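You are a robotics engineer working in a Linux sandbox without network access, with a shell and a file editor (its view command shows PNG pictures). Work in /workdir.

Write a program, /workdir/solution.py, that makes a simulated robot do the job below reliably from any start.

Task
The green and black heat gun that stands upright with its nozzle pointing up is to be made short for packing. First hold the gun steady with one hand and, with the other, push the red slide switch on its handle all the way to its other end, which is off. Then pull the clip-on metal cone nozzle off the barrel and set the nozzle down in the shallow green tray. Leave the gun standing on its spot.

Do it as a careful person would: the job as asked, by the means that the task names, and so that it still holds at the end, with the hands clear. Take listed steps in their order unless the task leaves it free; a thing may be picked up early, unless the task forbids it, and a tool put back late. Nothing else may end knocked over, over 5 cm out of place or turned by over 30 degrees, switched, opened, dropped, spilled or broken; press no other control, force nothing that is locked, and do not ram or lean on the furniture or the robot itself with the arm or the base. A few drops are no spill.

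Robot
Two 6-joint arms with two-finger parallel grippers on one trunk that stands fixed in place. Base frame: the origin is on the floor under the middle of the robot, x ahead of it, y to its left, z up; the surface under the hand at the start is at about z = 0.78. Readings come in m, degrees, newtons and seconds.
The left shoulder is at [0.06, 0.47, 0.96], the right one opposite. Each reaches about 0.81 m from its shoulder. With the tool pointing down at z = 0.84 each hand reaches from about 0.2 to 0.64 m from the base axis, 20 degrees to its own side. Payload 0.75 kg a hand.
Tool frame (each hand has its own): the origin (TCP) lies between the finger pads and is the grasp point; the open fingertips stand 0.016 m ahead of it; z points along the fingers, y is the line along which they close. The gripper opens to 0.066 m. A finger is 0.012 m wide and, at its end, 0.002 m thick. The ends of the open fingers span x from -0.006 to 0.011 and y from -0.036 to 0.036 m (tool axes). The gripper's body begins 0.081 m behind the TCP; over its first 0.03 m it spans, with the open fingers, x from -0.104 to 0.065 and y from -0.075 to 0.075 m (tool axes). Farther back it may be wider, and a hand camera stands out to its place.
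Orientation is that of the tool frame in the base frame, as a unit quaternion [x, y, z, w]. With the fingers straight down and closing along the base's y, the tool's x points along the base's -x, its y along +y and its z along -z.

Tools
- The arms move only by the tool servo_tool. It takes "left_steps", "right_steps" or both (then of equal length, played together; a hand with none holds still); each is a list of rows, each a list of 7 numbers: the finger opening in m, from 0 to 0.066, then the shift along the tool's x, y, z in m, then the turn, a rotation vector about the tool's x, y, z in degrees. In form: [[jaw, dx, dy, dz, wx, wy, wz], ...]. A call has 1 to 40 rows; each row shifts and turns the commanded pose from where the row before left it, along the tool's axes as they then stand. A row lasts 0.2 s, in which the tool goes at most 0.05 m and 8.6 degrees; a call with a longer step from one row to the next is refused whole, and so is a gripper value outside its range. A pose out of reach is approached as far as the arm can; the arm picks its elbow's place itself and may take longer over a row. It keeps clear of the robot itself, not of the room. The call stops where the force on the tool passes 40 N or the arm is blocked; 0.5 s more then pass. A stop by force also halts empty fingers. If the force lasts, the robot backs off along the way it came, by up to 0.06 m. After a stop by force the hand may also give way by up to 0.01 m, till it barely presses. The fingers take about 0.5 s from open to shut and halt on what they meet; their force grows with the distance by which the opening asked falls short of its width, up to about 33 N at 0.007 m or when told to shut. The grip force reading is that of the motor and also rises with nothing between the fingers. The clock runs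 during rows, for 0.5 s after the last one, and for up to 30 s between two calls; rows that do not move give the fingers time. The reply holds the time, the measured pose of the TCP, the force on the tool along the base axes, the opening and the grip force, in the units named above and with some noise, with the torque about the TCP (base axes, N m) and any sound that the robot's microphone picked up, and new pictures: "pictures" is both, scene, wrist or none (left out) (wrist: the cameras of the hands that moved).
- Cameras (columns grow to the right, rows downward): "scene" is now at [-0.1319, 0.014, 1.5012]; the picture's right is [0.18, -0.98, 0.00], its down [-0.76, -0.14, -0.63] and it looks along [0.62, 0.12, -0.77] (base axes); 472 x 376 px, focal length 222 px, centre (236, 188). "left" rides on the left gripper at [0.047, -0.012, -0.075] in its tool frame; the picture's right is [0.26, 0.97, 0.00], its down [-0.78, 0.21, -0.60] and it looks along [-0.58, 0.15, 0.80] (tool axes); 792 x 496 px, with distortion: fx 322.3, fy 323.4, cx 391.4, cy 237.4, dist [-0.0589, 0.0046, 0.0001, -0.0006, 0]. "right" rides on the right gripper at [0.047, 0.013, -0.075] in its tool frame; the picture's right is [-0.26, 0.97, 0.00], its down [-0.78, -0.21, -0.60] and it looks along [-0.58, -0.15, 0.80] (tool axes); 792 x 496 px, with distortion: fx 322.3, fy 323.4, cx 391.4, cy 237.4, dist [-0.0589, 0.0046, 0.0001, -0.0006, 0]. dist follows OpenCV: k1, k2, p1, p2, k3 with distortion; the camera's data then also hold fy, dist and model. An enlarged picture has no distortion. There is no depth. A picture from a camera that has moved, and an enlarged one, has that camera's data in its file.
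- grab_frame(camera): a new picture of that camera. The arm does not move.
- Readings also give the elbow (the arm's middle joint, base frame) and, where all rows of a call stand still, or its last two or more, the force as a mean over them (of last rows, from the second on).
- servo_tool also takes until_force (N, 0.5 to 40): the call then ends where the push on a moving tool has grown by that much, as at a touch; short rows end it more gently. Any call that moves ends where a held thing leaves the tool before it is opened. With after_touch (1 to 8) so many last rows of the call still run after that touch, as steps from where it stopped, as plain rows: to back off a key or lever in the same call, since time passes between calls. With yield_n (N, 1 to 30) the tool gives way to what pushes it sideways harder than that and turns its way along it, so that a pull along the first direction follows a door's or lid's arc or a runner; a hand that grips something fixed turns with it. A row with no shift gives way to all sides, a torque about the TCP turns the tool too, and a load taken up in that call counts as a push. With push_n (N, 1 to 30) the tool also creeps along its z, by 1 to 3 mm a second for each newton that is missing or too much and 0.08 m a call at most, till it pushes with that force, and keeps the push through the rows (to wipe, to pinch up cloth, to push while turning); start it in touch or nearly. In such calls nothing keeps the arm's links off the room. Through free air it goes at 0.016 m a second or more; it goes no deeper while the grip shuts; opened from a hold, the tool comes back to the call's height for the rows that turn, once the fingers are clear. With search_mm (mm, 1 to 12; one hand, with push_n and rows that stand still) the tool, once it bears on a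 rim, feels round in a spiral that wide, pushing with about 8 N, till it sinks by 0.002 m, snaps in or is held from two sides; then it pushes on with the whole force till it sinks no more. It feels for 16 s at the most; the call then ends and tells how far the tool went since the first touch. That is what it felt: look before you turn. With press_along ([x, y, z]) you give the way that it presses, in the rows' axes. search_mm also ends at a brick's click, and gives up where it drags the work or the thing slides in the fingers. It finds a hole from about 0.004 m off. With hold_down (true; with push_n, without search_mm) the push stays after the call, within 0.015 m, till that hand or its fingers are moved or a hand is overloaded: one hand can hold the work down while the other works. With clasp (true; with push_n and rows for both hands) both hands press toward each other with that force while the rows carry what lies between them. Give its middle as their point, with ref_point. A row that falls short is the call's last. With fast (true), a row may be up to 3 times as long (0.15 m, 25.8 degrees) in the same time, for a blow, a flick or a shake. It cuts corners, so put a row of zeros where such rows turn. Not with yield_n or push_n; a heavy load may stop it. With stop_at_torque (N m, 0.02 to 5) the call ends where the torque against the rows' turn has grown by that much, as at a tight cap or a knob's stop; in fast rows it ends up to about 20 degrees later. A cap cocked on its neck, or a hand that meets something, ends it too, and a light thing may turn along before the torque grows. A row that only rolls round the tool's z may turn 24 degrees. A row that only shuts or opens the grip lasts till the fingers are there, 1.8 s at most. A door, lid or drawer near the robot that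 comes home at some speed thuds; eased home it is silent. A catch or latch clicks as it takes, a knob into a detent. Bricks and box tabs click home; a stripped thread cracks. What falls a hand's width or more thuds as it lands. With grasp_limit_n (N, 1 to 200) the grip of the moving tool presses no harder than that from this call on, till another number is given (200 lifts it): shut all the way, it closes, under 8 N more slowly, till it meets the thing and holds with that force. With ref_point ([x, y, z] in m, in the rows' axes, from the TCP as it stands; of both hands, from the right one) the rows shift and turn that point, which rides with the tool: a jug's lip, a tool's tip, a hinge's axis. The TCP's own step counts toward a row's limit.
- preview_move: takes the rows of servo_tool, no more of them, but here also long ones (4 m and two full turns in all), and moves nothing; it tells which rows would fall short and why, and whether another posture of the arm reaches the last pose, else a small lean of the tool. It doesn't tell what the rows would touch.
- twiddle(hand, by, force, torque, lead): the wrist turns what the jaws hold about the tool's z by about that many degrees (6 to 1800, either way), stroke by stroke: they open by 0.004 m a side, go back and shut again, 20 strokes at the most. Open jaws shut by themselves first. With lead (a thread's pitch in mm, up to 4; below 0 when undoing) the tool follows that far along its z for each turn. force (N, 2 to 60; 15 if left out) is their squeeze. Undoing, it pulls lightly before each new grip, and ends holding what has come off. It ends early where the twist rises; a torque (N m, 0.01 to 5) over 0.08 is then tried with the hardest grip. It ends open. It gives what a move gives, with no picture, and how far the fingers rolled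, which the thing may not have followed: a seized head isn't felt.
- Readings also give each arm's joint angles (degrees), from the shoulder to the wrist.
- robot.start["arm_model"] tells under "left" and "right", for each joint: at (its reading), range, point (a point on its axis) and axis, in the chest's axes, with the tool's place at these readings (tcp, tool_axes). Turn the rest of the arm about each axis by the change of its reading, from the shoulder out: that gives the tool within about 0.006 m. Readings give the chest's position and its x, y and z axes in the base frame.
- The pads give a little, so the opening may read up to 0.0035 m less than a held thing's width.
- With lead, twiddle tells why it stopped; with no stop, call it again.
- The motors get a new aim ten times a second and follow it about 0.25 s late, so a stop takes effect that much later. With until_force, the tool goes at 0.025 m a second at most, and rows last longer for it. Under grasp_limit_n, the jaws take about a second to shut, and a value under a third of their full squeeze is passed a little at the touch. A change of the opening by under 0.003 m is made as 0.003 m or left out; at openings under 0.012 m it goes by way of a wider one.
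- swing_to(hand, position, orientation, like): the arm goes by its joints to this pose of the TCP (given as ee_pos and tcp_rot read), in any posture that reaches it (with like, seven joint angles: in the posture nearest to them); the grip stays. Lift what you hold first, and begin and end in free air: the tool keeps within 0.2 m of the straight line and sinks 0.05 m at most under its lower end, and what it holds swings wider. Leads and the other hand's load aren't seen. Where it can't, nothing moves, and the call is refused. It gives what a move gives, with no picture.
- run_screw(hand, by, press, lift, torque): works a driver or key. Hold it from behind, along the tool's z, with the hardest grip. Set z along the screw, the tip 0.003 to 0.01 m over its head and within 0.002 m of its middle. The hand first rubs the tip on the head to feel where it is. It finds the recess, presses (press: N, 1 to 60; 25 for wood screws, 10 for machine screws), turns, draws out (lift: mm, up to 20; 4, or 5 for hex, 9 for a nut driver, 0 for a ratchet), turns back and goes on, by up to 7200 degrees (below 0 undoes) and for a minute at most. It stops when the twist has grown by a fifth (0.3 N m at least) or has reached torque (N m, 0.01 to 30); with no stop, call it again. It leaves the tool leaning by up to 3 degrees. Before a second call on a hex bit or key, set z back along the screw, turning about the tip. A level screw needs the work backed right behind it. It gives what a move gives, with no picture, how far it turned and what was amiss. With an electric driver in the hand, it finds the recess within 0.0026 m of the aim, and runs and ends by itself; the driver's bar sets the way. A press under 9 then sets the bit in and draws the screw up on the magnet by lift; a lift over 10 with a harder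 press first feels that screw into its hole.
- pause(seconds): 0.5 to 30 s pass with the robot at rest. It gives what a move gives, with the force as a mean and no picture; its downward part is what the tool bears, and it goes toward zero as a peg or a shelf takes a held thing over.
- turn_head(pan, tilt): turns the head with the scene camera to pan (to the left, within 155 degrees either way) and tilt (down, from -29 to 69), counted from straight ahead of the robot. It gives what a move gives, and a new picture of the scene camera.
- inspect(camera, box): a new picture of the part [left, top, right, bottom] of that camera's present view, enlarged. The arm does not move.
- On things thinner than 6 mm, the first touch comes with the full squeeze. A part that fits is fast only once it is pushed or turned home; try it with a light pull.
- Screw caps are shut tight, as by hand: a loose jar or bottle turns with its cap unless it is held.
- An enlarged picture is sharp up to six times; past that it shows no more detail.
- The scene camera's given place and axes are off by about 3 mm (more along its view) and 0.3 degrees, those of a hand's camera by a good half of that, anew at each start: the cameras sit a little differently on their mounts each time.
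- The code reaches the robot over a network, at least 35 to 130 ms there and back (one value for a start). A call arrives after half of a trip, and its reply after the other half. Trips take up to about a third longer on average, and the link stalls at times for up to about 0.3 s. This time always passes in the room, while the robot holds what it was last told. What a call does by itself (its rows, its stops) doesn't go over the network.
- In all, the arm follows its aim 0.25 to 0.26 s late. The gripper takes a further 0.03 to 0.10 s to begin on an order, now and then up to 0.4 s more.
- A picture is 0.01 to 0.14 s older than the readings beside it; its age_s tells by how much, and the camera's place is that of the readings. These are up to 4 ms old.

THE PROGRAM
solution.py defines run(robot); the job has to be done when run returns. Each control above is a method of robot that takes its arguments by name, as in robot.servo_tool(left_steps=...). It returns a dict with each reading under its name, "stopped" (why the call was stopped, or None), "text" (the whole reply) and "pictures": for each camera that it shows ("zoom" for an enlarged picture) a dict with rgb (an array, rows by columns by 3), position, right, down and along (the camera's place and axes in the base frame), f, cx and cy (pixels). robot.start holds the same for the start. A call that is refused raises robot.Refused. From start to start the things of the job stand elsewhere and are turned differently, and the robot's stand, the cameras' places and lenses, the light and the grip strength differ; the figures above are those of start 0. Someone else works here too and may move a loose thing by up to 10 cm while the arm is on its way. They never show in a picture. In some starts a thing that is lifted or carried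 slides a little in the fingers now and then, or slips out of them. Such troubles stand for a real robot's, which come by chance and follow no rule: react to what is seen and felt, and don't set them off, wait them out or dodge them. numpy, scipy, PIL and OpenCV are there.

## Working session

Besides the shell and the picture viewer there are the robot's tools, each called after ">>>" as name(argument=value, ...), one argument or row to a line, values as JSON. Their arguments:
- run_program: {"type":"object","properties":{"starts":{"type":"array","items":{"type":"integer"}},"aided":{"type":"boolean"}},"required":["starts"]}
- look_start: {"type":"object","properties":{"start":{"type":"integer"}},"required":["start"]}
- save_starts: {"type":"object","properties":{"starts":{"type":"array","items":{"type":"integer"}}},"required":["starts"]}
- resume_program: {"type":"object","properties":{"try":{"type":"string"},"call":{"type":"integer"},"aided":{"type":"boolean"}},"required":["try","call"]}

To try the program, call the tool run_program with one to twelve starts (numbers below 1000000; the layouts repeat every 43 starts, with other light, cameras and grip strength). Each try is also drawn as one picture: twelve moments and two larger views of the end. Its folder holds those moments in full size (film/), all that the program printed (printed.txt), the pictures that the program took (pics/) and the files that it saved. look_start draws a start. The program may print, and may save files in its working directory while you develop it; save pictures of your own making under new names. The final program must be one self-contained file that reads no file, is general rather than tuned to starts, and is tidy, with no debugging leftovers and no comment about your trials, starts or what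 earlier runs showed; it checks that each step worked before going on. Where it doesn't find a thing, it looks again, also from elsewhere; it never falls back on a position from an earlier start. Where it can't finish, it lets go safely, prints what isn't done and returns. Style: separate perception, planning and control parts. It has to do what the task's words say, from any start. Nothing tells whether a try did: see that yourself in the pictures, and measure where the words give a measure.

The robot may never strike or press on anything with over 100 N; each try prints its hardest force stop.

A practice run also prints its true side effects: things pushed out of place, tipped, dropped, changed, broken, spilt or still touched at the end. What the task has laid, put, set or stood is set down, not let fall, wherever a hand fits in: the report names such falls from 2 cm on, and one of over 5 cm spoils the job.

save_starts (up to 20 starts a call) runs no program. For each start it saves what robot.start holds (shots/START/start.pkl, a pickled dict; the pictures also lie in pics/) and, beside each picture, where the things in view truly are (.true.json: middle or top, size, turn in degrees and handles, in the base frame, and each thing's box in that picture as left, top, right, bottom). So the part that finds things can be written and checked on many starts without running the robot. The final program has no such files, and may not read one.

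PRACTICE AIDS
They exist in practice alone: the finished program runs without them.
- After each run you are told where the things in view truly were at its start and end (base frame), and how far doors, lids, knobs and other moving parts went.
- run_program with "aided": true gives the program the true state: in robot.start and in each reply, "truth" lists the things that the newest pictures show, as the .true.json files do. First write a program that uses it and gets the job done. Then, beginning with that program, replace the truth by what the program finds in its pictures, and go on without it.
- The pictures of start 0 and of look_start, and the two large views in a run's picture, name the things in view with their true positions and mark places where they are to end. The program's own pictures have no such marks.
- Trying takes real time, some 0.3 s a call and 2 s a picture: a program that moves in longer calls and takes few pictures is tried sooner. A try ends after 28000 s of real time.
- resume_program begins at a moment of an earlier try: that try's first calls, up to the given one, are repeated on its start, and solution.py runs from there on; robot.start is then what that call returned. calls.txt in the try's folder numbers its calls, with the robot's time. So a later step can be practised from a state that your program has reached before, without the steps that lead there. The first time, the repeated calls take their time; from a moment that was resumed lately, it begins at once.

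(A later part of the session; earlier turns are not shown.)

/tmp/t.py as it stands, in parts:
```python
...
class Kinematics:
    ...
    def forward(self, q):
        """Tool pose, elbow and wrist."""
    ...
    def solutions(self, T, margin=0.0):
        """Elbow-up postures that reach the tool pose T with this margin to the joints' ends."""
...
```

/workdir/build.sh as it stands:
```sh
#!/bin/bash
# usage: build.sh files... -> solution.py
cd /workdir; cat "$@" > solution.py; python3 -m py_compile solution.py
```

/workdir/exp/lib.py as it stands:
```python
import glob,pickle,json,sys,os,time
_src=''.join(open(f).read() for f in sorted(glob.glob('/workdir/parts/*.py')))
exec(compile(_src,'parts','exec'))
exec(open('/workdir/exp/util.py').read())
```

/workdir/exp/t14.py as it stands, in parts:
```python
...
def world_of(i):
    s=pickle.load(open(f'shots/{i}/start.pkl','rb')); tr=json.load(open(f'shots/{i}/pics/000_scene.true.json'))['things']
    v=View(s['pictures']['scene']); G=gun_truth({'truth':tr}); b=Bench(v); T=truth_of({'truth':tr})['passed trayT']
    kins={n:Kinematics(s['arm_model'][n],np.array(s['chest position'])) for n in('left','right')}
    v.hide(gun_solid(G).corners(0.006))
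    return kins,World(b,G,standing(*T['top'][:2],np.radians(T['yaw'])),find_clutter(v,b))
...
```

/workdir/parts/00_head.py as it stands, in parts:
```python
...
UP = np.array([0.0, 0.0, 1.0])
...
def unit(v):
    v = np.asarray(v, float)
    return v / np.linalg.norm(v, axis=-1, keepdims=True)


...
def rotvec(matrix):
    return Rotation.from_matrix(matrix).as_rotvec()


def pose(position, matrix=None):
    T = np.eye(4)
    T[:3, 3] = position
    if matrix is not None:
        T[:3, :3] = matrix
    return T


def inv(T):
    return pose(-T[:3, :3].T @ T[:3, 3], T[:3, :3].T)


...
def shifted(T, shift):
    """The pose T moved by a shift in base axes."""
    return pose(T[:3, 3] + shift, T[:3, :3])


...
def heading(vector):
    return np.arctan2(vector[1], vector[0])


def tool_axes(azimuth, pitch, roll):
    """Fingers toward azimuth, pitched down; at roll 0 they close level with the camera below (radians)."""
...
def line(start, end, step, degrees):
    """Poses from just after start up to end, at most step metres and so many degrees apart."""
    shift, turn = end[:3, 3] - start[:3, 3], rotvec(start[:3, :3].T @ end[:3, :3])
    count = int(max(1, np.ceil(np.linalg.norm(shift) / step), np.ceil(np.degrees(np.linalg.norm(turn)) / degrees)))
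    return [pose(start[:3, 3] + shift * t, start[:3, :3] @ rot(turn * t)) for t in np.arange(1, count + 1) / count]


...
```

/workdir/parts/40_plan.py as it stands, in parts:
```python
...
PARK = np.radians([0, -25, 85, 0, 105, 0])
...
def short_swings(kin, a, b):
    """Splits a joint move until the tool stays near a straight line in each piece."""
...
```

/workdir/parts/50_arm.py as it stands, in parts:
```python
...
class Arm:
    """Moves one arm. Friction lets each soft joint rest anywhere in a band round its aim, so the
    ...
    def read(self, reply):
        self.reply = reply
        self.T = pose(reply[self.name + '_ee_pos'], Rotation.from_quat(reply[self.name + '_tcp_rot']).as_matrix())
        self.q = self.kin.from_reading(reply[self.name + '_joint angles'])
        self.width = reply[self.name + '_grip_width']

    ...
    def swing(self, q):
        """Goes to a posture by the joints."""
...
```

```bash
cd /workdir && cut -c1-220 runs/018_start0/log.txt | head -130
```

```text
  0.0 clear_hands call None
  1.9   swing left [  0 -25  85   0 105   0] off [ 0.2  1.  -0.7  0.   0.3  0.2]
  3.9   swing right [  0 -25  85   0 105   0] off [ 0.1  0.8 -0.6  0.   0.2  0. ]
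  3.9 survey call 2
  5.1   scene ov 1 0.64 157 [ 0.4881 -0.0126] yaw -73.7 g[0.431, -0.027, 0.906] y-74.0 t0 sw0.016 n[0.493, -0.009, 1.046] t0
  5.1 switch_off call 4
  5.1 clear_hands call 4
  5.1 approach right 0.2(az92 p12 r-0) q[ 32  42  76 -87 -58  64]
 10.5   swing right [ 27 -14 115 -62  40  35] off [-0.1 -0.8 -0.5  0.2  0.3  0. ]
 13.3   swing right [ 21  33  89 -90 -67  60] off [ 0.3 -1.2  0.5 -0.2  0.5 -0.2]
 13.3   grip right 0.066 0.0659 0.2 g[0.431, -0.027, 0.906] y-74.0 t0 sw0.016 n[0.493, -0.009, 1.046] t0
 14.3   ov 2 r 0.53 98 3 [12.3  5.2 -0.6] [-1.4  0.8 -0.7] F [-15.  -5.   3.] 
 16.4   ov 3 r 0.47 108 1 [-0.7  0.3  0.4] [ 0.6 -0.3  0. ] F [-16.  -9.   3.] 
 18.1   ov 4 r 0.43 111 1 [-0.5  1.2  1.5] [ 0.  -0.2 -0.2] F [-16. -10.   3.] 
 22.3   ov 5 r 0.42 101 4 [-0.8 -0.5 -0.3] [0.2 0.1 1.1] F [ 5.  6. -7.] 
 22.3   arrived call 17 g[0.431, -0.027, 0.906] y-74.0 t0 sw0.016 n[0.493, -0.009, 1.046] t0
 23.8   grip right 0.0 0.0575 32.7 g[0.431, -0.027, 0.906] y-74.0 t0 sw0.016 n[0.493, -0.009, 1.046] t0
 23.8   ov 6 r 0.40 92 4 [ 0.3  1.  -0.4] [ 0.  -0.8  1.1] F [18. 11.  0.] 
 25.2   press right [ -0.  -0. -16.] z 0.9557 [18. 11. 20.] 0.0575 g[0.427, -0.032, 0.906] y-73.0 t0 sw0.016 n[0.489, -0.013, 1.046] t0
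 25.2   scene ov 7 0.62 113 [ 0.4836 -0.0165] yaw -73.1 g[0.427, -0.032, 0.906] y-73.0 t0 sw0.016 n[0.489, -0.013, 1.046] t0
 25.2 approach left 0.0(az-43 p15 r-60) q[ 61  37 104  28 -39  43]
 27.8   swing left [ 26  -6 100  12  47  17] off [-0.  -0.9 -0.6 -0.5  0.5  0.3]
 30.4   swing left [ 68  24 126  33 -49  44] off [-0.2 -1.2 -0.5  0.   0.9 -0.3]
 32.0   grip left 0.0 0.0 23.9 g[0.426, -0.032, 0.906] y-73.0 t0 sw0.016 n[0.488, -0.013, 1.046] t0
 33.1   ov 8 l 0.60 90 3 [13.9 13.6 -6.5] [0.6 0.9 0.1] F [ 2. -3.  6.] 
 35.3   ov 9 l 0.61 83 1 [ 0.1 -1.2  1.9] [-0.2 -0.3  0.1] F [-8. 10.  5.] 
 39.8   ov 10 l 0.52 65 1 [ 0.4 -1.4  1. ] [ 0.1  0.1 -0. ] F [ -1.  -2. -10.] 
 44.1   ov 11 l 0.59 80 1 [ 1.4 -2.   0.1] [ 0.5  0.9 -0.5] F [  8. -10.  -8.] 
 46.2   ov 12 l 0.66 97 1 [ 0.8 -0.4 -0.2] [ 0.1 -0.2  0.3] F [  7. -13. -10.] 
 46.2   arrived call 41 g[0.426, -0.033, 0.906] y-73.0 t0 sw0.016 n[0.488, -0.014, 1.046] t0
 47.4   ov 13 l 0.67 84 1 [0.2 0.1 0.1] [ 0.1 -0.1  0.2] F [ -2.   1. -10.] g[0.426, -0.033, 0.906] y-73.0 t0 sw0.016 n[0.488, -0.014, 1.046] t0
 48.7   ov 14 l 0.72 92 1 [-0.2 -0.1  0.4] [ 0.   0.1 -0. ] F [-9.  9.  4.] g[0.426, -0.033, 0.906] y-73.0 t0 sw0.0156 n[0.488, -0.014, 1.046] t0
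 48.7   force 2
 50.0   ! 46 servo_tool None click
 50.0   ov 15 l 0.52 78 1 [0.4 0.3 0. ] [-0.2  0.  -0.3] F [ 2. -3.  3.] g[0.426, -0.033, 0.906] y-73.0 t0 sw0.0079 n[0.488, -0.014, 1.046] t0
 50.0   force 2
 51.3   ov 16 l 0.65 82 1 [ 0.  -0.3 -0.1] [-0.  0. -0.] F [ -5.  -0. -11.] g[0.426, -0.033, 0.906] y-73.0 t0 sw0.0077 n[0.488, -0.014, 1.046] t0
 51.3   force 4
 52.5   ! 50 servo_tool None click
 52.5   ov 17 l 0.61 86 1 [-0.6  0.1  0.2] [0.2 0.2 0.6] F [ -4.   0. -10.] g[0.426, -0.033, 0.906] y-73.0 t0 sw-0.0 n[0.488, -0.014, 1.046] t0
 52.5   force 4
 53.8   ov 18 l 0.68 97 1 [-0.2 -0.5  0.1] [0. 0. 0.] F [ -7.  -1. -13.] g[0.426, -0.033, 0.906] y-73.0 t0 sw-0.0 n[0.488, -0.014, 1.046] t0
 53.8   force 6
 55.1   ov 19 l 0.63 89 1 [ 0.2  0.  -0. ] [0.1 0.  0.1] F [-10.   3. -12.] g[0.426, -0.033, 0.906] y-73.0 t0 sw-0.0 n[0.488, -0.014, 1.046] t0
 55.1   pushed 0.0150
 59.8   ov 20 l 0.56 67 1 [-0.9  2.9 -1. ] [ 0.  -0.  -0.3] F [-1. -0. -9.] 
 59.8   switch seen None g[0.426, -0.033, 0.906] y-73.0 t0 sw0.0 n[0.488, -0.014, 1.046] t0
 61.9 pull_nozzle call 61
 61.9 approach left 0.6(az-79 p16 r-0) q[ 38  28  74  79  40 -90]
 64.2   swing left [ 40  18 114  59 -12 -66] off [ 0.3  1.3  0.4  0.7 -0.5 -0.6]
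 66.1   swing left [  29   17   96   89   48 -107] off [ 0.2  1.2  0.6 -0.4 -0.7  0.3]
 67.7   grip left 0.066 0.0656 0.2 g[0.426, -0.033, 0.906] y-73.0 t0 sw0.0 n[0.488, -0.014, 1.046] t0
 68.8   ov 21 l 0.77 53 3 [7.2 4.7 9. ] [-0.9  0.2  0.4] F [ 1. -2. -9.] 
 71.7   ov 22 l 0.89 40 1 [ 0.3  0.9 -1.7] [-0.3  0.4  0.1] F [-13.   8.   0.] 
 76.3   ov 23 l 0.61 62 1 [-0.2  0.8 -1.3] [ 0. -0.  0.] F [12. -8. -4.] 
 80.4   ov 24 l 0.57 86 1 [ 0.7  0.4 -1.2] [ 0.8 -0.   0.1] F [ 16. -13.  -2.] 
 80.4   arrived call 79 g[0.426, -0.033, 0.906] y-73.0 t0 sw0.0 n[0.488, -0.014, 1.046] t0
 81.9   grip left 0.0 0.0386 33.1 g[0.425, -0.033, 0.906] y-73.0 t0 sw0.0 n[0.487, -0.014, 1.046] t0
 83.2   press left [ 0.  0. 10.] z 1.0449 [-5.  4. -9.] 0.0386 g[0.426, -0.033, 0.906] y-73.0 t0 sw0.0 n[0.489, -0.014, 1.054] t3
 84.6   ! 82 servo_tool None pop
 84.6   press left [ 0.  0. 12.] z 1.0515 [ -6.   6. -11.] 0.0386 g[0.426, -0.034, 0.906] y-73.0 t0 sw0.0 n[0.49, -0.014, 1.06] t4
 85.5   press left [0. 0. 0.] z 1.0522 [-0.  3.  2.] 0.0386 g[0.426, -0.034, 0.906] y-73.0 t0 sw0.0 n[0.49, -0.014, 1.061] t4
 86.5   press right [ -0.  -0. -16.] z 0.9552 [ 9.  7. 20.] 0.0578 g[0.424, -0.038, 0.906] y-72.0 t0 sw0.0 n[0.488, -0.016, 1.061] t4
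 90.8 lay_nozzle call 86
 90.8   laying 1.5 1.5(az7 p40 r-0) q[ 54  25 131  84 -42 -33]
 90.8 REFUSED swing_to it found no way there; nothing moved
 90.8 clear_hands call 86
 94.2   swing left [  0 -25  85   0 105   0] off [ 0.2  0.7  0.5  0.1 -0.5 -0.3]
 95.3   press right [0. 0. 0.] z 0.9551 [16.  8. -0.] 0.0578 g[0.423, -0.038, 0.906] y-72.0 t0 sw0.0 n[0.314, 0.471, 1.219] t54
 97.3   grip right 0.066 0.0659 0.1 g[0.423, -0.038, 0.906] y-72.0 t0 sw0.0 n[0.314, 0.471, 1.22] t53
101.7   swing right [ 22  22  93 -75 -27  50] off [ 0.   1.3 -0.6 -0.9 -0.4  0.3]
103.8   swing right [ 22   2 107 -41  39  25] off [ 0.1  0.9 -0.4  0.3 -0.5 -0.2]
105.7   swing right [ 22 -17 121  -7 101   0] off [ 0.1  0.7 -0.5 -0.3 -0.6  0.4]
107.2   swing right [  0 -25  85   0 105   0] off [ 0.4  0.7  0.4 -0.3 -0.2  0.1]
107.2 survey call 94
108.2   scene ov 25 0.64 127 [ 0.4802 -0.022 ] yaw -72.4 g[0.423, -0.038, 0.906] y-72.0 t0 sw0.0 n[0.313, 0.471, 1.222] t53
108.2 lay_nozzle call 96
108.2   laying 1.5 1.5(az7 p40 r-0) q[ 54  25 131  84 -42 -33]
111.9   swing left [ 20 -11 102  37  49 -20] off [-0.3 -0.8 -0.5 -0.3  0.4 -0.2]
111.9 REFUSED swing_to it found no way there; nothing moved
111.9 clear_hands call 97
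113.8   swing left [  0 -25  85   0 105   0] off [-0.1  0.8  0.5  0.5 -0.6 -0.4]
113.8 survey call 98
114.8   scene ov 26 0.64 127 [ 0.4801 -0.022 ] yaw -72.4 g[0.423, -0.038, 0.906] y-72.0 t0 sw0.0 n[0.315, 0.471, 1.217] t60
114.8 lay_nozzle call 100
114.8   laying 1.5 1.5(az7 p40 r-0) q[ 54  25 131  84 -42 -33]
118.5   swing left [ 20 -11 102  37  49 -20] off [-0.2 -0.9 -0.5 -0.5  0.5  0.1]
118.5 REFUSED swing_to it found no way there; nothing moved
118.5 clear_hands call 101
120.4   swing left [  0 -25  85   0 105   0] off [-0.1  0.8  0.4  0.5 -0.4 -0.5]
120.4 survey call 102
121.5   scene ov 27 0.63 125 [ 0.4802 -0.0221] yaw -72.4 g[0.423, -0.038, 0.906] y-72.0 t0 sw0.0 n[0.317, 0.471, 1.215] t64
121.5 lay_nozzle call 104
121.5   laying 1.5 1.5(az7 p40 r-0) q[ 54  25 131  84 -42 -33]
125.1   swing left [ 20 -11 102  37  49 -20] off [-0.2 -0.8 -0.6 -0.6  0.6  0.4]
125.1 REFUSED swing_to it found no way there; nothing moved
125.1 clear_hands call 105
127.0   swing left [  0 -25  85   0 105   0] off [ 0.   0.8  0.4  0.3 -0.4 -0.4]
127.0 survey call 106
128.1   scene ov 28 0.64 127 [ 0.4802 -0.022 ] yaw -72.4 g[0.423, -0.038, 0.906] y-72.0 t0 sw0.0 n[0.317, 0.471, 1.215] t64
128.1 lay_nozzle call 108
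128.1   laying 1.5 1.5(az7 p40 r-0) q[ 54  25 131  84 -42 -33]
131.7   swing left [ 20 -11 102  37  49 -20] off [-0.3 -1.  -0.4 -0.4  0.4  0.2]
131.7 REFUSED swing_to it found no way there; nothing moved
131.7 lay_nozzle call 109
131.7   laying 1.5 1.5(az7 p40 r-0) q[ 54  25 131  84 -42 -33]
131.7 REFUSED swing_to it found no way there; nothing moved
131.7 clear_hands call 109
134.2   swing left [  0 -25  85   0 105   0] off [ 0.4  0.8  0.4  0.  -0.4 -0.3]
134.2 survey call 110
135.3   scene ov 29 0.64 127 [ 0.4802 -0.022 ] yaw -72.4 g[0.423, -0.038, 0.906] y-72.0 t0 sw0.0 n[0.317, 0.47, 1.214] t67
135.3 lay_nozzle call 112
135.3   laying 1.5 1.5(az7 p40 r-0) q[ 54  25 131  84 -42 -33]
139.0   swing left [ 20 -11 102  37  49 -20] off [-0.2 -0.8 -0.7 -0.5  0.6  0.3]
139.0 REFUSED swing_to it found no way there; nothing moved
139.0 clear_hands call 113
140.9   swing left [  0 -25  85   0 105   0] off [ 0.2  0.8  0.4  0.2 -0.4 -0.3]
140.9 survey call 114
141.9   scene ov 30 0.63 125 [ 0.4803 -0.022 ] yaw -72.4 g[0.423, -0.038, 0.906] y-72.0 t0 sw0.0 n[0.318, 0.471, 1.21] t75
141.9 lay_nozzle call 116
141.9   laying 1.5 1.5(az7 p40 r-0) q[ 54  25 131  84 -42 -33]
145.6   swing left [ 20 -11 102  37  49 -20] off [-0.3 -0.8 -0.6 -0.3  0.6 -0.1]
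145.6 REFUSED swing_to it found no way there; nothing moved
145.6 clear_hands call 117
147.5   swing left [  0 -25  85   0 105   0] off [ 0.4  0.9  0.3 -0.1 -0.5 -0.2]
147.5 survey call 118
148.6   scene ov 31 0.62 123 [ 0.4802 -0.0221] yaw -72.4 g[0.423, -0.038, 0.906] y-72.0 t0 sw0.0 n[0.319, 0.47, 1.211] t75
148.6 lay_nozzle call 120
148.6   laying 1.5 1.5(az7 p40 r-0) q[ 54  25 131  84 -42 -33]
152.2   swing left [ 20 -11 102  37  49 -20] off [-0.2 -1.  -0.5 -0.6  0.3  0.5]
```

View /workdir/runs/018_start0/film.png

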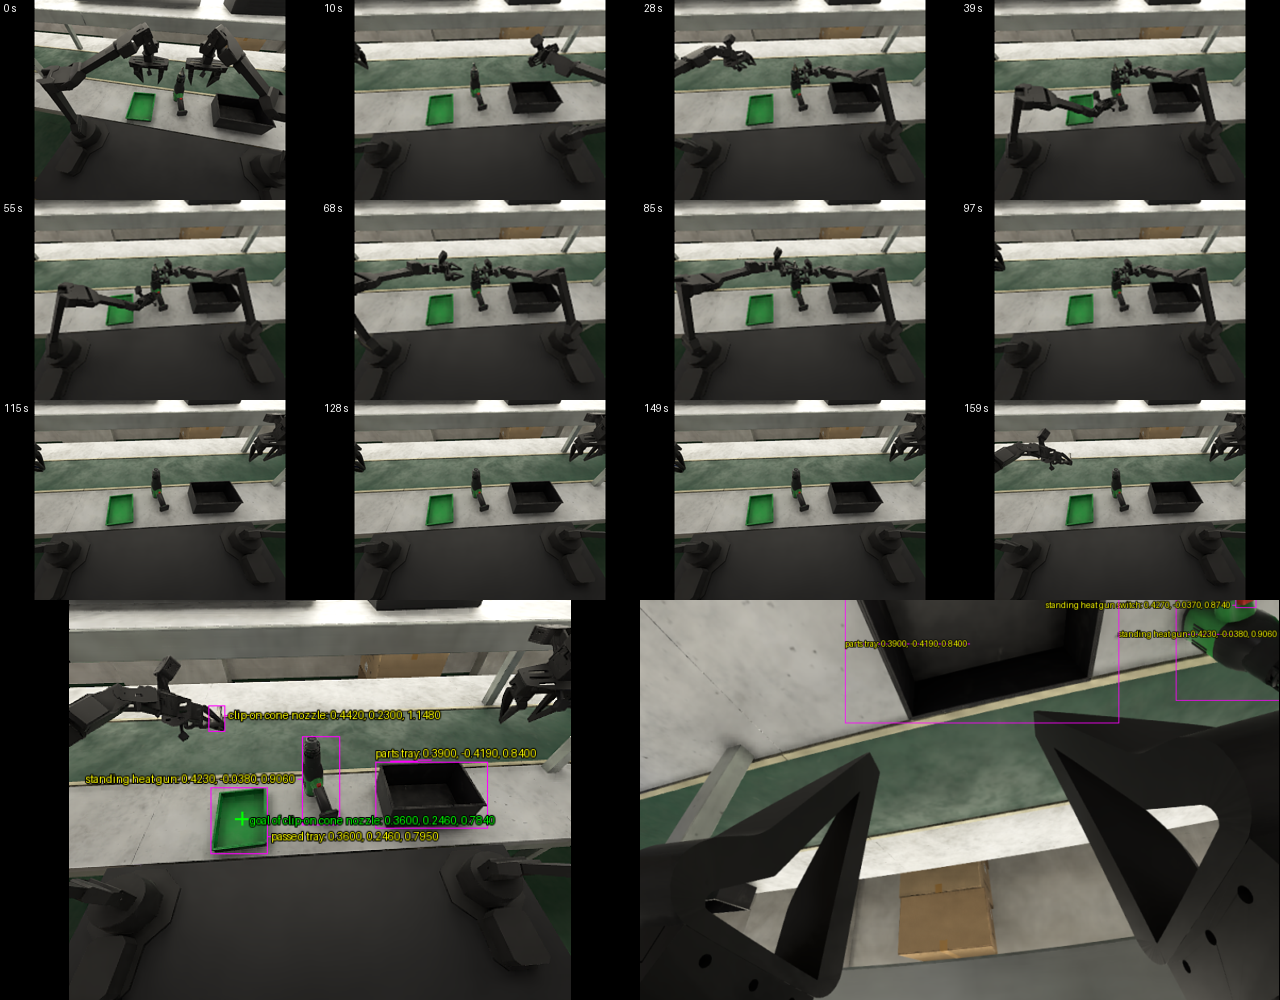

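```bash
cd /workdir
cat > exp/e10.py <<'EOF'

def run(robot):
    np.set_printoptions(precision=3,suppress=True,linewidth=200)
    arm=Arm(robot,'left'); arm.jaw=0.0
    def prev(*Ts):
        rows=[]; cur=arm.T
        for T in Ts:
            for P in line(cur,T,0.02 if T is Ts[-1] else 1,90):
                st=inv(cur)@P; rows.append([0.0,*st[:3,3].tolist(),*np.degrees(rotvec(st[:3,:3])).tolist()]); cur=P
        r=robot.preview_move(left_steps=rows[:40]); return r['text']
    T=arm.kin.forward(np.radians([54,25,131,84,-42,-33]))[0]; print(T[:3,3], np.degrees(arm.q))
    print(np.degrees(arm.kin.solutions(shifted(T,0.07*UP))))
    print(prev(shifted(T,0.15*UP),T))
    for x,y in ((0.1,0.0),(0.15,0.1),(0.18,0.1),(0.21,0.1),(0.24,0.1),(0.2,0.25),(0.3,0.47)):
        R=tool_axes(heading(np.array([x,y,0])-arm.kin.shoulder),np.pi/2,np.pi)
        print(x,y,prev(pose([x,y,1.0],R),pose([x,y,0.7],R)))
EOF
./build.sh parts/*.py exp/e10.py
```

```text
(no output)
```

>>> resume_program(
  try="018_start0",
  call=86,
)

```text
start 0: the program ran to its end; ended at 91 s after 8 calls; force stops 0; side effects: gun stand is still touched; gun stand/cap is still touched; picture: runs/019_start0/film.png
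truly, at the start (base frame, m): standing heat gun middle [0.431, -0.027, 0.906], turned -74.0 degrees; standing heat gun switch middle [0.42, -0.03, 0.868], slid to 0.016 (shut 0.0, open 0.016); clip-on cone nozzle middle [0.493, -0.009, 1.046], turned -74.0 degrees; passed tray top [0.36, 0.246, 0.784], turned 5.0 degrees; passed tray middle [0.36, 0.246, 0.795], turned 5.0 degrees
truly, at the end (base frame, m): standing heat gun middle [0.424, -0.038, 0.906], turned -72.0 degrees; clip-on cone nozzle middle [0.466, 0.087, 1.088], turned -75.0 degrees; passed tray top [0.36, 0.246, 0.784], turned 5.0 degrees; passed tray middle [0.36, 0.246, 0.795], turned 5.0 degrees; parts tray middle [0.39, -0.419, 0.84], turned 89.0 degrees
truly, parts that move: standing heat gun switch slides from 0 (shut) to 16 (open) mm: 16 at the start, -0 to 16 on the way, 0 at the end
[0.388 0.244 0.803] [  27.2   15.3   94.6   87.3   48.9 -102.5]
[[ 54.     12.007 130.616 -81.127  42.34  127.024]
 [ 54.     12.007 130.616  98.873 -42.34  -52.976]]
left hand would fall short: row 1, 2, 3, 4, 5, 6, 7, 8, 9 (row 1: the arm can't take that pose from this posture; short by 0.114 m and 46.0 degrees; another posture of the arm reaches the last pose)
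0.1 0.0 left hand would fall short: row 1, 2, 3, 4, 5, 6, 7, 8, 9, 10, 11, 12, 13, 14, 15, 16, 17, 18 (row 1: the arm can't take that pose from this posture; short by 0.102 m and 46.0 degrees; no clear posture reaches the last pose from here)
0.15 0.1 left hand would fall short: row 2, 3, 4, 5, 6, 7, 8, 9, 10, 11, 12, 13, 14, 15, 16, 17, 18 (row 2: joint 6 at its end (1 is at the shoulder); short by 0.039 m and 22.0 degrees; no clear posture reaches the last pose from here)
0.18 0.1 left hand would fall short: row 2, 3, 4, 5, 6, 7, 8, 9, 10, 11, 12, 13, 14, 15, 16, 17, 18 (row 2: joint 6 at its end (1 is at the shoulder); short by 0.031 m and 19.0 degrees; no clear posture reaches the last pose from here)
0.21 0.1 left hand would fall short: row 2, 3, 4, 5, 6, 7, 8, 9, 10, 11, 12, 13, 14, 15, 16, 17, 18 (row 2: joint 6 at its end (1 is at the shoulder); short by 0.024 m and 16.0 degrees; no clear posture reaches the last pose from here; it does with the tool turned by [-11.0, 28.0, -1.0] degrees about the base axes)
0.24 0.1 left hand would fall short: row 2, 3, 4, 5, 6, 7, 8, 9, 10, 11, 12, 13, 14, 15, 16, 17, 18 (row 2: joint 6 at its end (1 is at the shoulder); short by 0.02 m and 13.0 degrees; no clear posture reaches the last pose from here; it does with the tool turned by [-14.0, 5.0, -1.0] degrees about the base axes)
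0.2 0.25 left hand would fall short: row 2, 3, 4, 5, 6, 7, 8, 9, 10, 11, 12, 13, 14, 15, 16, 17, 18 (row 2: joint 6 at its end (1 is at the shoulder); short by 0.054 m and 28.0 degrees; no clear posture reaches the last pose from here; it does with the tool turned by [7.0, 29.0, 0.0] degrees about the base axes)
0.3 0.47 left hand would fall short: row 2, 3, 4, 5, 6, 7, 8, 9, 10, 11, 12, 13, 14, 15, 16, 17 (row 2: joint 6 at its end (1 is at the shoulder); short by 0.028 m and 7.0 degrees; another posture of the arm reaches the last pose)
```

```bash
cd /workdir && cat > exp/e10.py <<'EOF'

def run(robot):
    np.set_printoptions(precision=3,suppress=True,linewidth=200)
    arm=Arm(robot,'left'); arm.jaw=0.0
    g=np.radians([ 54.,12.007,130.616,98.873,-42.34,-52.976]); s=arm.q.copy()
    print(np.round(np.degrees(short_swings(arm.kin,s,g))))
    for q in np.linspace(s,g,9): print(arm.kin.forward(q)[0][:3,3],end=' ')
    print()
    def tr(q):
        try: arm.swing(q); print('ok',np.round(np.degrees(q)),np.round(np.degrees(arm.q-q)),arm.T[:3,3]); return True
        except robot.Refused as e: print('NO',np.round(np.degrees(q)),e); return False
    for t in (1,0.85,0.7,0.6,0.4,0.3):
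        if tr(s+t*(g-s)): break
    for t in (1,0.85,0.7,0.6):
        if tr(s+t*(g-s)): break
    for t in (1,0.9,0.8):
        if tr(s+t*(g-s)): break
    for d in ([0,0,-5,0,0,0],[0,0,-10,0,0,0],[0,-5,0,0,0,0],[-10,0,0,0,0,0],[0,0,0,-15,0,0],[0,0,0,0,-15,0]):
        tr(g+np.radians(d))
EOF
./build.sh parts/*.py exp/e10.py
```

```text
(no output)
```

>>> resume_program(
  try="018_start0",
  call=86,
)

```text
start 0: the program ran to its end; ended at 101 s after 12 calls; force stops 0; side effects: gun stand is still touched; gun stand/cap is still touched; picture: runs/020_start0/film.png
truly, at the start (base frame, m): standing heat gun middle [0.431, -0.027, 0.906], turned -74.0 degrees; standing heat gun switch middle [0.42, -0.03, 0.868], slid to 0.016 (shut 0.0, open 0.016); clip-on cone nozzle middle [0.493, -0.009, 1.046], turned -74.0 degrees; passed tray top [0.36, 0.246, 0.784], turned 5.0 degrees; passed tray middle [0.36, 0.246, 0.795], turned 5.0 degrees
truly, at the end (base frame, m): standing heat gun middle [0.423, -0.038, 0.906], turned -72.0 degrees; clip-on cone nozzle middle [0.397, 0.283, 0.918], turned 17.0 degrees; passed tray top [0.36, 0.246, 0.784], turned 5.0 degrees; passed tray middle [0.36, 0.246, 0.795], turned 5.0 degrees; parts tray middle [0.39, -0.419, 0.84], turned 89.0 degrees
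truly, parts that move: standing heat gun switch slides from 0 (shut) to 16 (open) mm: 16 at the start, 16 to 16 on the way, 16 at the end
[[ 54.  12. 131.  99. -42. -53.]]
[0.471 0.09  1.08 ] [0.474 0.085 1.046] [0.472 0.087 1.01 ] [0.466 0.098 0.975] [0.456 0.115 0.943] [0.443 0.14  0.915] [0.426 0.171 0.893] [0.408 0.206 0.878] [0.388 0.244 0.873] 
NO [ 54.  12. 131.  99. -42. -53.] it found no way there; nothing moved
NO [ 50.  13. 125.  97. -29. -60.] it found no way there; nothing moved
NO [ 46.  13. 120.  95. -15. -68.] it found no way there; nothing moved
ok [ 43.  13. 116.  94.  -6. -73.] [-0.  1. -1.  2.  0. -2.] [0.448 0.134 0.916]
ok [ 54.  12. 131.  99. -42. -53.] [-0.  1. -0. -0.  0. -0.] [0.39  0.243 0.867]
ok [ 54.  12. 131.  99. -42. -53.] [-0.  1. -0.  0.  0. -0.] [0.389 0.244 0.867]
ok [ 54.  12. 126.  99. -42. -53.] [ 0.  1.  0.  0.  0. -0.] [0.404 0.222 0.886]
ok [ 54.  12. 121.  99. -42. -53.] [ 0.  1.  0.  1. -0. -0.] [0.421 0.198 0.911]
ok [ 54.   7. 131.  99. -42. -53.] [-0.  1. -1.  1. -0. -0.] [0.394 0.238 0.9  ]
ok [ 44.  12. 131.  99. -42. -53.] [ 0. -1. -0.  0. -0. -0.] [0.424 0.301 0.88 ]
ok [ 54.  12. 131.  84. -42. -53.] [-0. -1. -0.  1.  0. -0.] [0.407 0.224 0.899]
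ok [ 54.  12. 131.  99. -57. -53.] [ 0. -1. -0.  0.  0. -0.] [0.399 0.285 0.905]
```

```bash
cd /workdir && cat > exp/e10.py <<'EOF'

def run(robot):
    np.set_printoptions(precision=3,suppress=True,linewidth=200)
    arm=Arm(robot,'left'); arm.jaw=0.0
    g=np.radians([ 54.,12.007,130.616,98.873,-42.34,-52.976]); s=arm.q.copy()
    def tr(q,say=True):
        try: arm.swing(q); say and print('ok',np.round(np.degrees(q)),np.round(np.degrees(arm.q-q)),arm.T[:3,3]); return True
        except robot.Refused as e: print('NO',np.round(np.degrees(arm.q)),np.round(np.degrees(q))); return False
    for t in (0.1,0.2,0.3,0.4,0.5):
        tr(s+t*(g-s),0)
        if tr(g): break
    for t in (0,0.1,0.2,0.3,0.4,0.5):
        if tr(s+t*(g-s)): break
    tr(s)
    rng=np.random.default_rng(1); n=0
    base=np.radians([10,-15,105,0,0,0])
    tr(PARK)
    for k in range(40):
        q=np.radians([rng.uniform(-10,25),rng.uniform(-35,-20),rng.uniform(112,130),rng.uniform(-110,110),rng.choice([-1,1])*rng.uniform(15,60),rng.uniform(-110,110)])
        a=arm.q.copy()
        if min(arm.kin.forward(x)[0][2,3] for x in np.linspace(a,q,9))<0.93: continue
        ok=tr(q,0)
        print(ok,np.round(np.degrees(a)),np.round(np.degrees(q)),'pieces',len(short_swings(arm.kin,a,q)),'WRONG' if ok and np.abs(arm.q-q).max()>0.2 else '')
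EOF
./build.sh parts/*.py exp/e10.py
```

```text
(no output)
```

>>> resume_program(
  try="018_start0",
  call=86,
)

```text
start 0: the program ran to its end; ended at 139 s after 53 calls; force stops 0; side effects: gun stand/cap tipped; gun stand is still touched; gun stand/cap is still touched; picture: runs/021_start0/film.png
truly, at the start (base frame, m): standing heat gun middle [0.431, -0.027, 0.906], turned -74.0 degrees; standing heat gun switch middle [0.42, -0.03, 0.868], slid to 0.016 (shut 0.0, open 0.016); clip-on cone nozzle middle [0.493, -0.009, 1.046], turned -74.0 degrees; passed tray top [0.36, 0.246, 0.784], turned 5.0 degrees; passed tray middle [0.36, 0.246, 0.795], turned 5.0 degrees
truly, at the end (base frame, m): standing heat gun middle [0.423, -0.039, 0.906], turned -72.0 degrees; clip-on cone nozzle middle [0.432, 0.505, 1.197], turned 9.0 degrees; passed tray top [0.36, 0.246, 0.784], turned 5.0 degrees; passed tray middle [0.36, 0.246, 0.795], turned 5.0 degrees; parts tray middle [0.39, -0.419, 0.84], turned 89.0 degrees
truly, parts that move: standing heat gun switch slides from 0 (shut) to 16 (open) mm: 16 at the start, 16 to 16 on the way, 16 at the end
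. 114. -65.  28. -41.] [  1. -26. 129.  60. -49.  21.]
False [  6. -30. 114. -65.  28. -41.] [  1. -26. 129.  60. -49.  21.] pieces 2 
True [  6. -30. 114. -65.  28. -41.] [ 22. -25. 121. -93.  37. -63.] pieces 1 
True [ 22. -26. 121. -92.  36. -63.] [ -5. -27. 126. -45.  39. -77.] pieces 1 
NO [ -5. -27. 126. -45.  39. -77.] [ 24. -29. 117.  76.  21.  51.]
False [ -5. -27. 126. -45.  39. -77.] [ 24. -29. 117.  76.  21.  51.] pieces 1 
NO [ -5. -27. 126. -45.  39. -77.] [ -3. -29. 116.  75.  59.  28.]
False [ -5. -27. 126. -45.  39. -77.] [ -3. -29. 116.  75.  59.  28.] pieces 1 
NO [ -5. -27. 126. -45.  39. -77.] [ 14. -27. 118. -23. -57. -66.]
False [ -5. -27. 126. -45.  39. -77.] [ 14. -27. 118. -23. -57. -66.] pieces 1 
True [ -5. -27. 126. -45.  39. -77.] [ 25. -24. 118.  31.  32.   1.] pieces 1 
NO [ 24. -23. 118.  32.  32.   0.] [ -9. -28. 129. -47. -49. -13.]
False [ 24. -23. 118.  32.  32.   0.] [ -9. -28. 129. -47. -49. -13.] pieces 1 
NO [ 24. -23. 118.  32.  32.   0.] [ -3. -21. 112. -43. -27.  77.]
False [ 24. -23. 118.  32.  32.   0.] [ -3. -21. 112. -43. -27.  77.] pieces 1 
True [ 24. -23. 118.  32.  32.   0.] [  11.  -23.  123.  -30.   49. -104.] pieces 1 
NO [  12.  -22.  123.  -30.   50. -104.] [  6. -29. 121. -82. -40. -25.]
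False [  12.  -22.  123.  -30.   50. -104.] [  6. -29. 121. -82. -40. -25.] pieces 1 
NO [  12.  -22.  123.  -30.   50. -104.] [ 18. -26. 128.  51. -42. -47.]
False [  12.  -22.  123.  -30.   50. -104.] [ 18. -26. 128.  51. -42. -47.] pieces 2 
NO [  12.  -22.  123.  -30.   50. -104.] [ 17. -31. 113. 102. -50.   6.]
False [  12.  -22.  123.  -30.   50. -104.] [ 17. -31. 113. 102. -50.   6.] pieces 2 
True [  12.  -22.  123.  -30.   50. -104.] [ 11. -34. 115.  38.  41. -75.] pieces 1 
True [ 11. -34. 115.  38.  41. -76.] [ 23. -33. 121. -78.  27. -80.] pieces 2 
NO [ 23. -34. 122. -78.  28. -80.] [ -8. -32. 115.   8.  35. 101.]
False [ 23. -34. 122. -78.  28. -80.] [ -8. -32. 115.   8.  35. 101.] pieces 1 
NO [ 23. -34. 122. -78.  28. -80.] [ 23. -23. 124.  76. -16. -84.]
False [ 23. -34. 122. -78.  28. -80.] [ 23. -23. 124.  76. -16. -84.] pieces 1 
True [ 23. -34. 122. -78.  28. -80.] [  3. -34. 123. -53.  27. -47.] pieces 1 
NO [  3. -33. 123. -53.  27. -47.] [ -7. -24. 124.  23. -34.  41.]
False [  3. -33. 123. -53.  27. -47.] [ -7. -24. 124.  23. -34.  41.] pieces 1 
NO [  3. -33. 123. -53.  27. -47.] [ -5. -29. 112. -92. -25. -19.]
False [  3. -33. 123. -53.  27. -47.] [ -5. -29. 112. -92. -25. -19.] pieces 1
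```

```bash
cd /workdir && grep -v '^NO.*\] \[ *-\?[0-9]*\. *-[23]' runs/021_start0/printed.txt | head -12; cat > exp/t18.py <<'EOF'
exec(open('exp/t14.py').read().split("if __name__")[0])
import re
np.set_printoptions(precision=3,suppress=True,linewidth=200)
kins,w=world_of(0); kin=kins['left']
L=[]
for l in open('runs/021_start0/printed.txt'):
    if l.startswith(('True','False')):
        a,b=[np.radians([float(x) for x in g.split()]) for g in re.findall(r'\[(.*?)\]',l)]; L.append((l.startswith('T'),a,b))
L+=[(False,np.radians([27.2,15.3,94.6,87.3,48.9,-102.5]),np.radians([ 46,13,120,95,-15,-68])),(True,np.radians([27.2,15.3,94.6,87.3,48.9,-102.5]),np.radians([ 43,13,116,94,-6,-73])),
 (True,np.radians([27,-14,115,-62,40,35]),np.radians([21,33,89,-90,-67,60])),(True,np.radians([26,-6,100,12,47,17]),np.radians([68,24,126,33,-49,44])),(True,np.radians([40,18,114,59,-12,-66]),np.radians([29,17,96,89,48,-107]))]
for ok,a,b in sorted(L,key=lambda x:x[0]):
    Ts=[kin.forward(q)[0] for q in np.linspace(a,b,21)]; P=np.array([T[:3,3] for T in Ts])
    d=unit(P[-1]-P[0]); dev=np.linalg.norm((P-P[0])-np.outer((P-P[0])@d,d),axis=1).max()
    ang=lambda A,B:np.degrees(np.linalg.norm(rotvec(A[:3,:3].T@B[:3,:3])))
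    print(ok,np.round(np.degrees(a[3:])),np.round(np.degrees(b[3:])),'dev %.2f sink %.3f rot %.0f zturn %.0f pathrot %.0f'%(dev,min(P[0,2],P[-1,2])-P[:,2].min(),ang(Ts[0],Ts[-1]),np.degrees(np.arccos(Ts[0][:3,2]@Ts[-1][:3,2])),sum(ang(A,B) for A,B in zip(Ts,Ts[1:]))))
EOF
python3 exp/t18.py
```

```text
NO [ 30.  15.  98.  88.  40. -98.] [ 54.  12. 131.  99. -42. -53.]
NO [ 32.  15. 101.  90.  31. -93.] [ 54.  12. 131.  99. -42. -53.]
NO [ 35.  15. 105.  92.  22. -89.] [ 54.  12. 131.  99. -42. -53.]
NO [ 38.  15. 108.  91.  13. -82.] [ 54.  12. 131.  99. -42. -53.]
NO [ 40.  15. 112.  92.   4. -77.] [ 54.  12. 131.  99. -42. -53.]
ok [  27.   15.   95.   87.   49. -102.] [ 0. -0.  1. -0. -1.  0.] [0.47  0.09  1.077]
ok [  27.   15.   95.   87.   49. -102.] [ 0. -0.  0. -0. -1.  0.] [0.471 0.09  1.078]
ok [  0. -25.  85.   0. 105.   0.] [ 0.  1.  0.  0. -0. -0.] [0.303 0.469 1.209]
False [  0. -24.  85.   0. 105.  -0.] [  8. -21. 115.  99. -34.  72.] pieces 2 
False [  0. -24.  85.   0. 105.  -0.] [  4. -27. 112.  56. -39. -37.] pieces 2 
False [  0. -24.  85.   0. 105.  -0.] [ 18. -30. 120. -81. -24. -52.] pieces 2 
False [  0. -24.  85.   0. 105.  -0.] [ 16. -31. 121. 106. -58.  49.] pieces 3 
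False [  0. 105.  -0.] [ 99. -34.  72.] dev 0.17 sink 0.001 rot 173 zturn 69 pathrot 195
False [  0. 105.  -0.] [ 56. -39. -37.] dev 0.14 sink 0.000 rot 111 zturn 103 pathrot 130
False [  0. 105.  -0.] [-81. -24. -52.] dev 0.15 sink 0.002 rot 170 zturn 83 pathrot 173
False [  0. 105.  -0.] [106. -58.  49.] dev 0.22 sink 0.000 rot 178 zturn 66 pathrot 200
False [  0. 105.  -0.] [103. -20.  27.] dev 0.14 sink 0.000 rot 149 zturn 77 pathrot 164
False [20. 53.  2.] [ 70. -46.  63.] dev 0.09 sink 0.000 rot 142 zturn 87 pathrot 143
False [20. 53.  2.] [-92. -54.  83.] dev 0.16 sink 0.000 rot 86 zturn 60 pathrot 129
False [66. 22. -3.] [-105.   45.   92.] dev 0.09 sink 0.080 rot 87 zturn 46 pathrot 105
False [66. 22. -3.] [-56.  25.  73.] dev 0.02 sink 0.009 rot 55 zturn 27 pathrot 59
False [-52.  20.  30.] [-15. -54.  29.] dev 0.05 sink 0.000 rot 74 zturn 61 pathrot 76
False [ 44.  22. -28.] [ 19. -48. -30.] dev 0.04 sink 0.000 rot 69 zturn 64 pathrot 70
False [-65.  28. -41.] [ 60. -49.  21.] dev 0.04 sink 0.000 rot 175 zturn 29 pathrot 192
False [-45.  39. -77.] [76. 21. 51.] dev 0.06 sink 0.005 rot 143 zturn 82 pathrot 235
False [-45.  39. -77.] [75. 59. 28.] dev 0.07 sink 0.022 rot 167 zturn 85 pathrot 203
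False [-45.  39. -77.] [-23. -57. -66.] dev 0.10 sink 0.000 rot 118 zturn 111 pathrot 118
False [32. 32.  0.] [-47. -49. -13.] dev 0.07 sink 0.000 rot 111 zturn 56 pathrot 117
False [32. 32.  0.] [-43. -27.  77.] dev 0.05 sink 0.000 rot 56 zturn 56 pathrot 69
False [ -30.   50. -104.] [-82. -40. -25.] dev 0.08 sink 0.000 rot 82 zturn 81 pathrot 99
False [ -30.   50. -104.] [ 51. -42. -47.] dev 0.11 sink 0.000 rot 160 zturn 66 pathrot 161
False [ -30.   50. -104.] [102. -50.   6.] dev 0.16 sink 0.000 rot 101 zturn 47 pathrot 261
False [-78.  28. -80.] [  8.  35. 101.] dev 0.01 sink 0.004 rot 94 zturn 24 pathrot 268
False [-78.  28. -80.] [ 76. -16. -84.] dev 0.06 sink 0.000 rot 147 zturn 12 pathrot 154
False [-53.  27. -47.] [ 23. -34.  41.] dev 0.06 sink 0.002 rot 169 zturn 37 pathrot 170
False [-53.  27. -47.] [-92. -25. -19.] dev 0.03 sink 0.000 rot 47 zturn 44 pathrot 50
False [  87.   49. -102.] [ 95. -15. -68.] dev 0.03 sink 0.000 rot 65 zturn 53 pathrot 66
True [  0. 105.  -0.] [-101.   39.   -9.] dev 0.10 sink 0.000 rot 117 zturn 74 pathrot 124
True [-100.   39.  -10.] [20. 53.  2.] dev 0.07 sink 0.007 rot 139 zturn 65 pathrot 139
True [20. 53.  2.] [32. 47. 74.] dev 0.01 sink 0.000 rot 68 zturn 30 pathrot 69
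True [32. 48. 73.] [67. 22. -4.] dev 0.01 sink 0.000 rot 48 zturn 25 pathrot 50
True [66. 22. -3.] [-27.  29.  42.] dev 0.03 sink 0.007 rot 58 zturn 44 pathrot 59
True [-27.  29.  42.] [-52.  20.  29.] dev 0.00 sink 0.000 rot 41 zturn 21 pathrot 41
True [-52.  20.  30.] [-67.  26. -53.] dev 0.01 sink 0.000 rot 104 zturn 14 pathrot 104
True [-66.  26. -53.] [ 44.  21. -27.] dev 0.02 sink 0.015 rot 139 zturn 16 pathrot 139
True [ 44.  22. -28.] [-65.  28. -41.] dev 0.02 sink 0.002 rot 122 zturn 30 pathrot 122
True [-65.  28. -41.] [-93.  37. -63.] dev 0.01 sink 0.000 rot 54 zturn 5 pathrot 54
True [-92.  36. -63.] [-45.  39. -77.] dev 0.02 sink 0.000 rot 49 zturn 38 pathrot 49
True [-45.  39. -77.] [31. 32.  1.] dev 0.04 sink 0.010 rot 133 zturn 67 pathrot 139
True [32. 32.  0.] [ -30.   49. -104.] dev 0.02 sink 0.001 rot 148 zturn 53 pathrot 151
True [ -30.   50. -104.] [ 38.  41. -75.] dev 0.03 sink 0.000 rot 95 zturn 55 pathrot 95
True [ 38.  41. -76.] [-78.  27. -80.] dev 0.05 sink 0.032 rot 119 zturn 44 pathrot 120
True [-78.  28. -80.] [-53.  27. -47.] dev 0.00 sink 0.000 rot 61 zturn 18 pathrot 61
True [  87.   49. -102.] [ 94.  -6. -73.] dev 0.02 sink 0.000 rot 57 zturn 45 pathrot 57
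True [-62.  40.  35.] [-90. -67.  60.] dev 0.09 sink 0.000 rot 97 zturn 96 pathrot 100
True [12. 47. 17.] [ 33. -49.  44.] dev 0.06 sink 0.000 rot 42 zturn 35 pathrot 42
True [ 59. -12. -66.] [  89.   48. -107.] dev 0.02 sink 0.000 rot 51 zturn 50 pathrot 55
```

```bash
cd /workdir && cat > exp/e10.py <<'EOF'

def run(robot):
    np.set_printoptions(precision=3,suppress=True,linewidth=200)
    arm=Arm(robot,'left'); arm.jaw=0.0
    f=open('log.txt','w')
    def tr(q):
        a=arm.q.copy()
        try: arm.swing(q); ok=True
        except robot.Refused as e: ok=False
        print(ok,np.round(np.degrees(a)),np.round(np.degrees(q)),np.round(np.degrees(arm.q-q)) if ok else '',file=f,flush=True); return ok
    def go(q,depth=0):
        if tr(q): return True
        if depth==3: return False
        m=(arm.q+q)/2
        return go(m,depth+1) and go(q,depth+1)
    rng=np.random.default_rng(2); res=[]
    go(np.radians([0,-20,120,40,40,0]))
    for k in range(45):
        a=arm.q.copy()
        q=np.radians([rng.uniform(-10,25),rng.uniform(-30,-5),rng.uniform(112,130),rng.uniform(-110,110),-np.sign(a[4])*rng.uniform(20,60),rng.uniform(-110,110)])
        if min(arm.kin.forward(x)[0][2,3] for x in np.linspace(a,q,9))<0.9: continue
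        print('--',file=f); res.append(go(q))
    print(sum(res),len(res)); print(np.degrees(arm.kin.limits))
EOF
./build.sh parts/*.py exp/e10.py
```

```text
(no output)
```

>>> resume_program(
  try="018_start0",
  call=86,
)

```text
start 0: the program ran to its end; ended at 307 s after 234 calls; force stops 0; side effects: gun stand/cap tipped; gun stand is still touched; gun stand/cap is still touched; picture: runs/022_start0/film.png
truly, at the start (base frame, m): standing heat gun middle [0.431, -0.027, 0.906], turned -74.0 degrees; standing heat gun switch middle [0.42, -0.03, 0.868], slid to 0.016 (shut 0.0, open 0.016); clip-on cone nozzle middle [0.493, -0.009, 1.046], turned -74.0 degrees; passed tray top [0.36, 0.246, 0.784], turned 5.0 degrees; passed tray middle [0.36, 0.246, 0.795], turned 5.0 degrees
truly, at the end (base frame, m): standing heat gun middle [0.423, -0.039, 0.906], turned -72.0 degrees; clip-on cone nozzle middle [0.422, 0.401, 1.329], turned -46.0 degrees; passed tray top [0.36, 0.246, 0.784], turned 5.0 degrees; passed tray middle [0.36, 0.246, 0.795], turned 5.0 degrees; foam sheet roll middle [0.8, 0.35, 1.435], turned 0.0 degrees; parts tray middle [0.39, -0.419, 0.84], turned 89.0 degrees
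truly, parts that move: standing heat gun switch slides from 0 (shut) to 16 (open) mm: 16 at the start, 16 to 16 on the way, 16 at the end
45 45
[[-175.  175.]
 [-104.   70.]
 [   2.  178.]
 [-175.  175.]
 [-105.  126.]
 [-175.  175.]]
```

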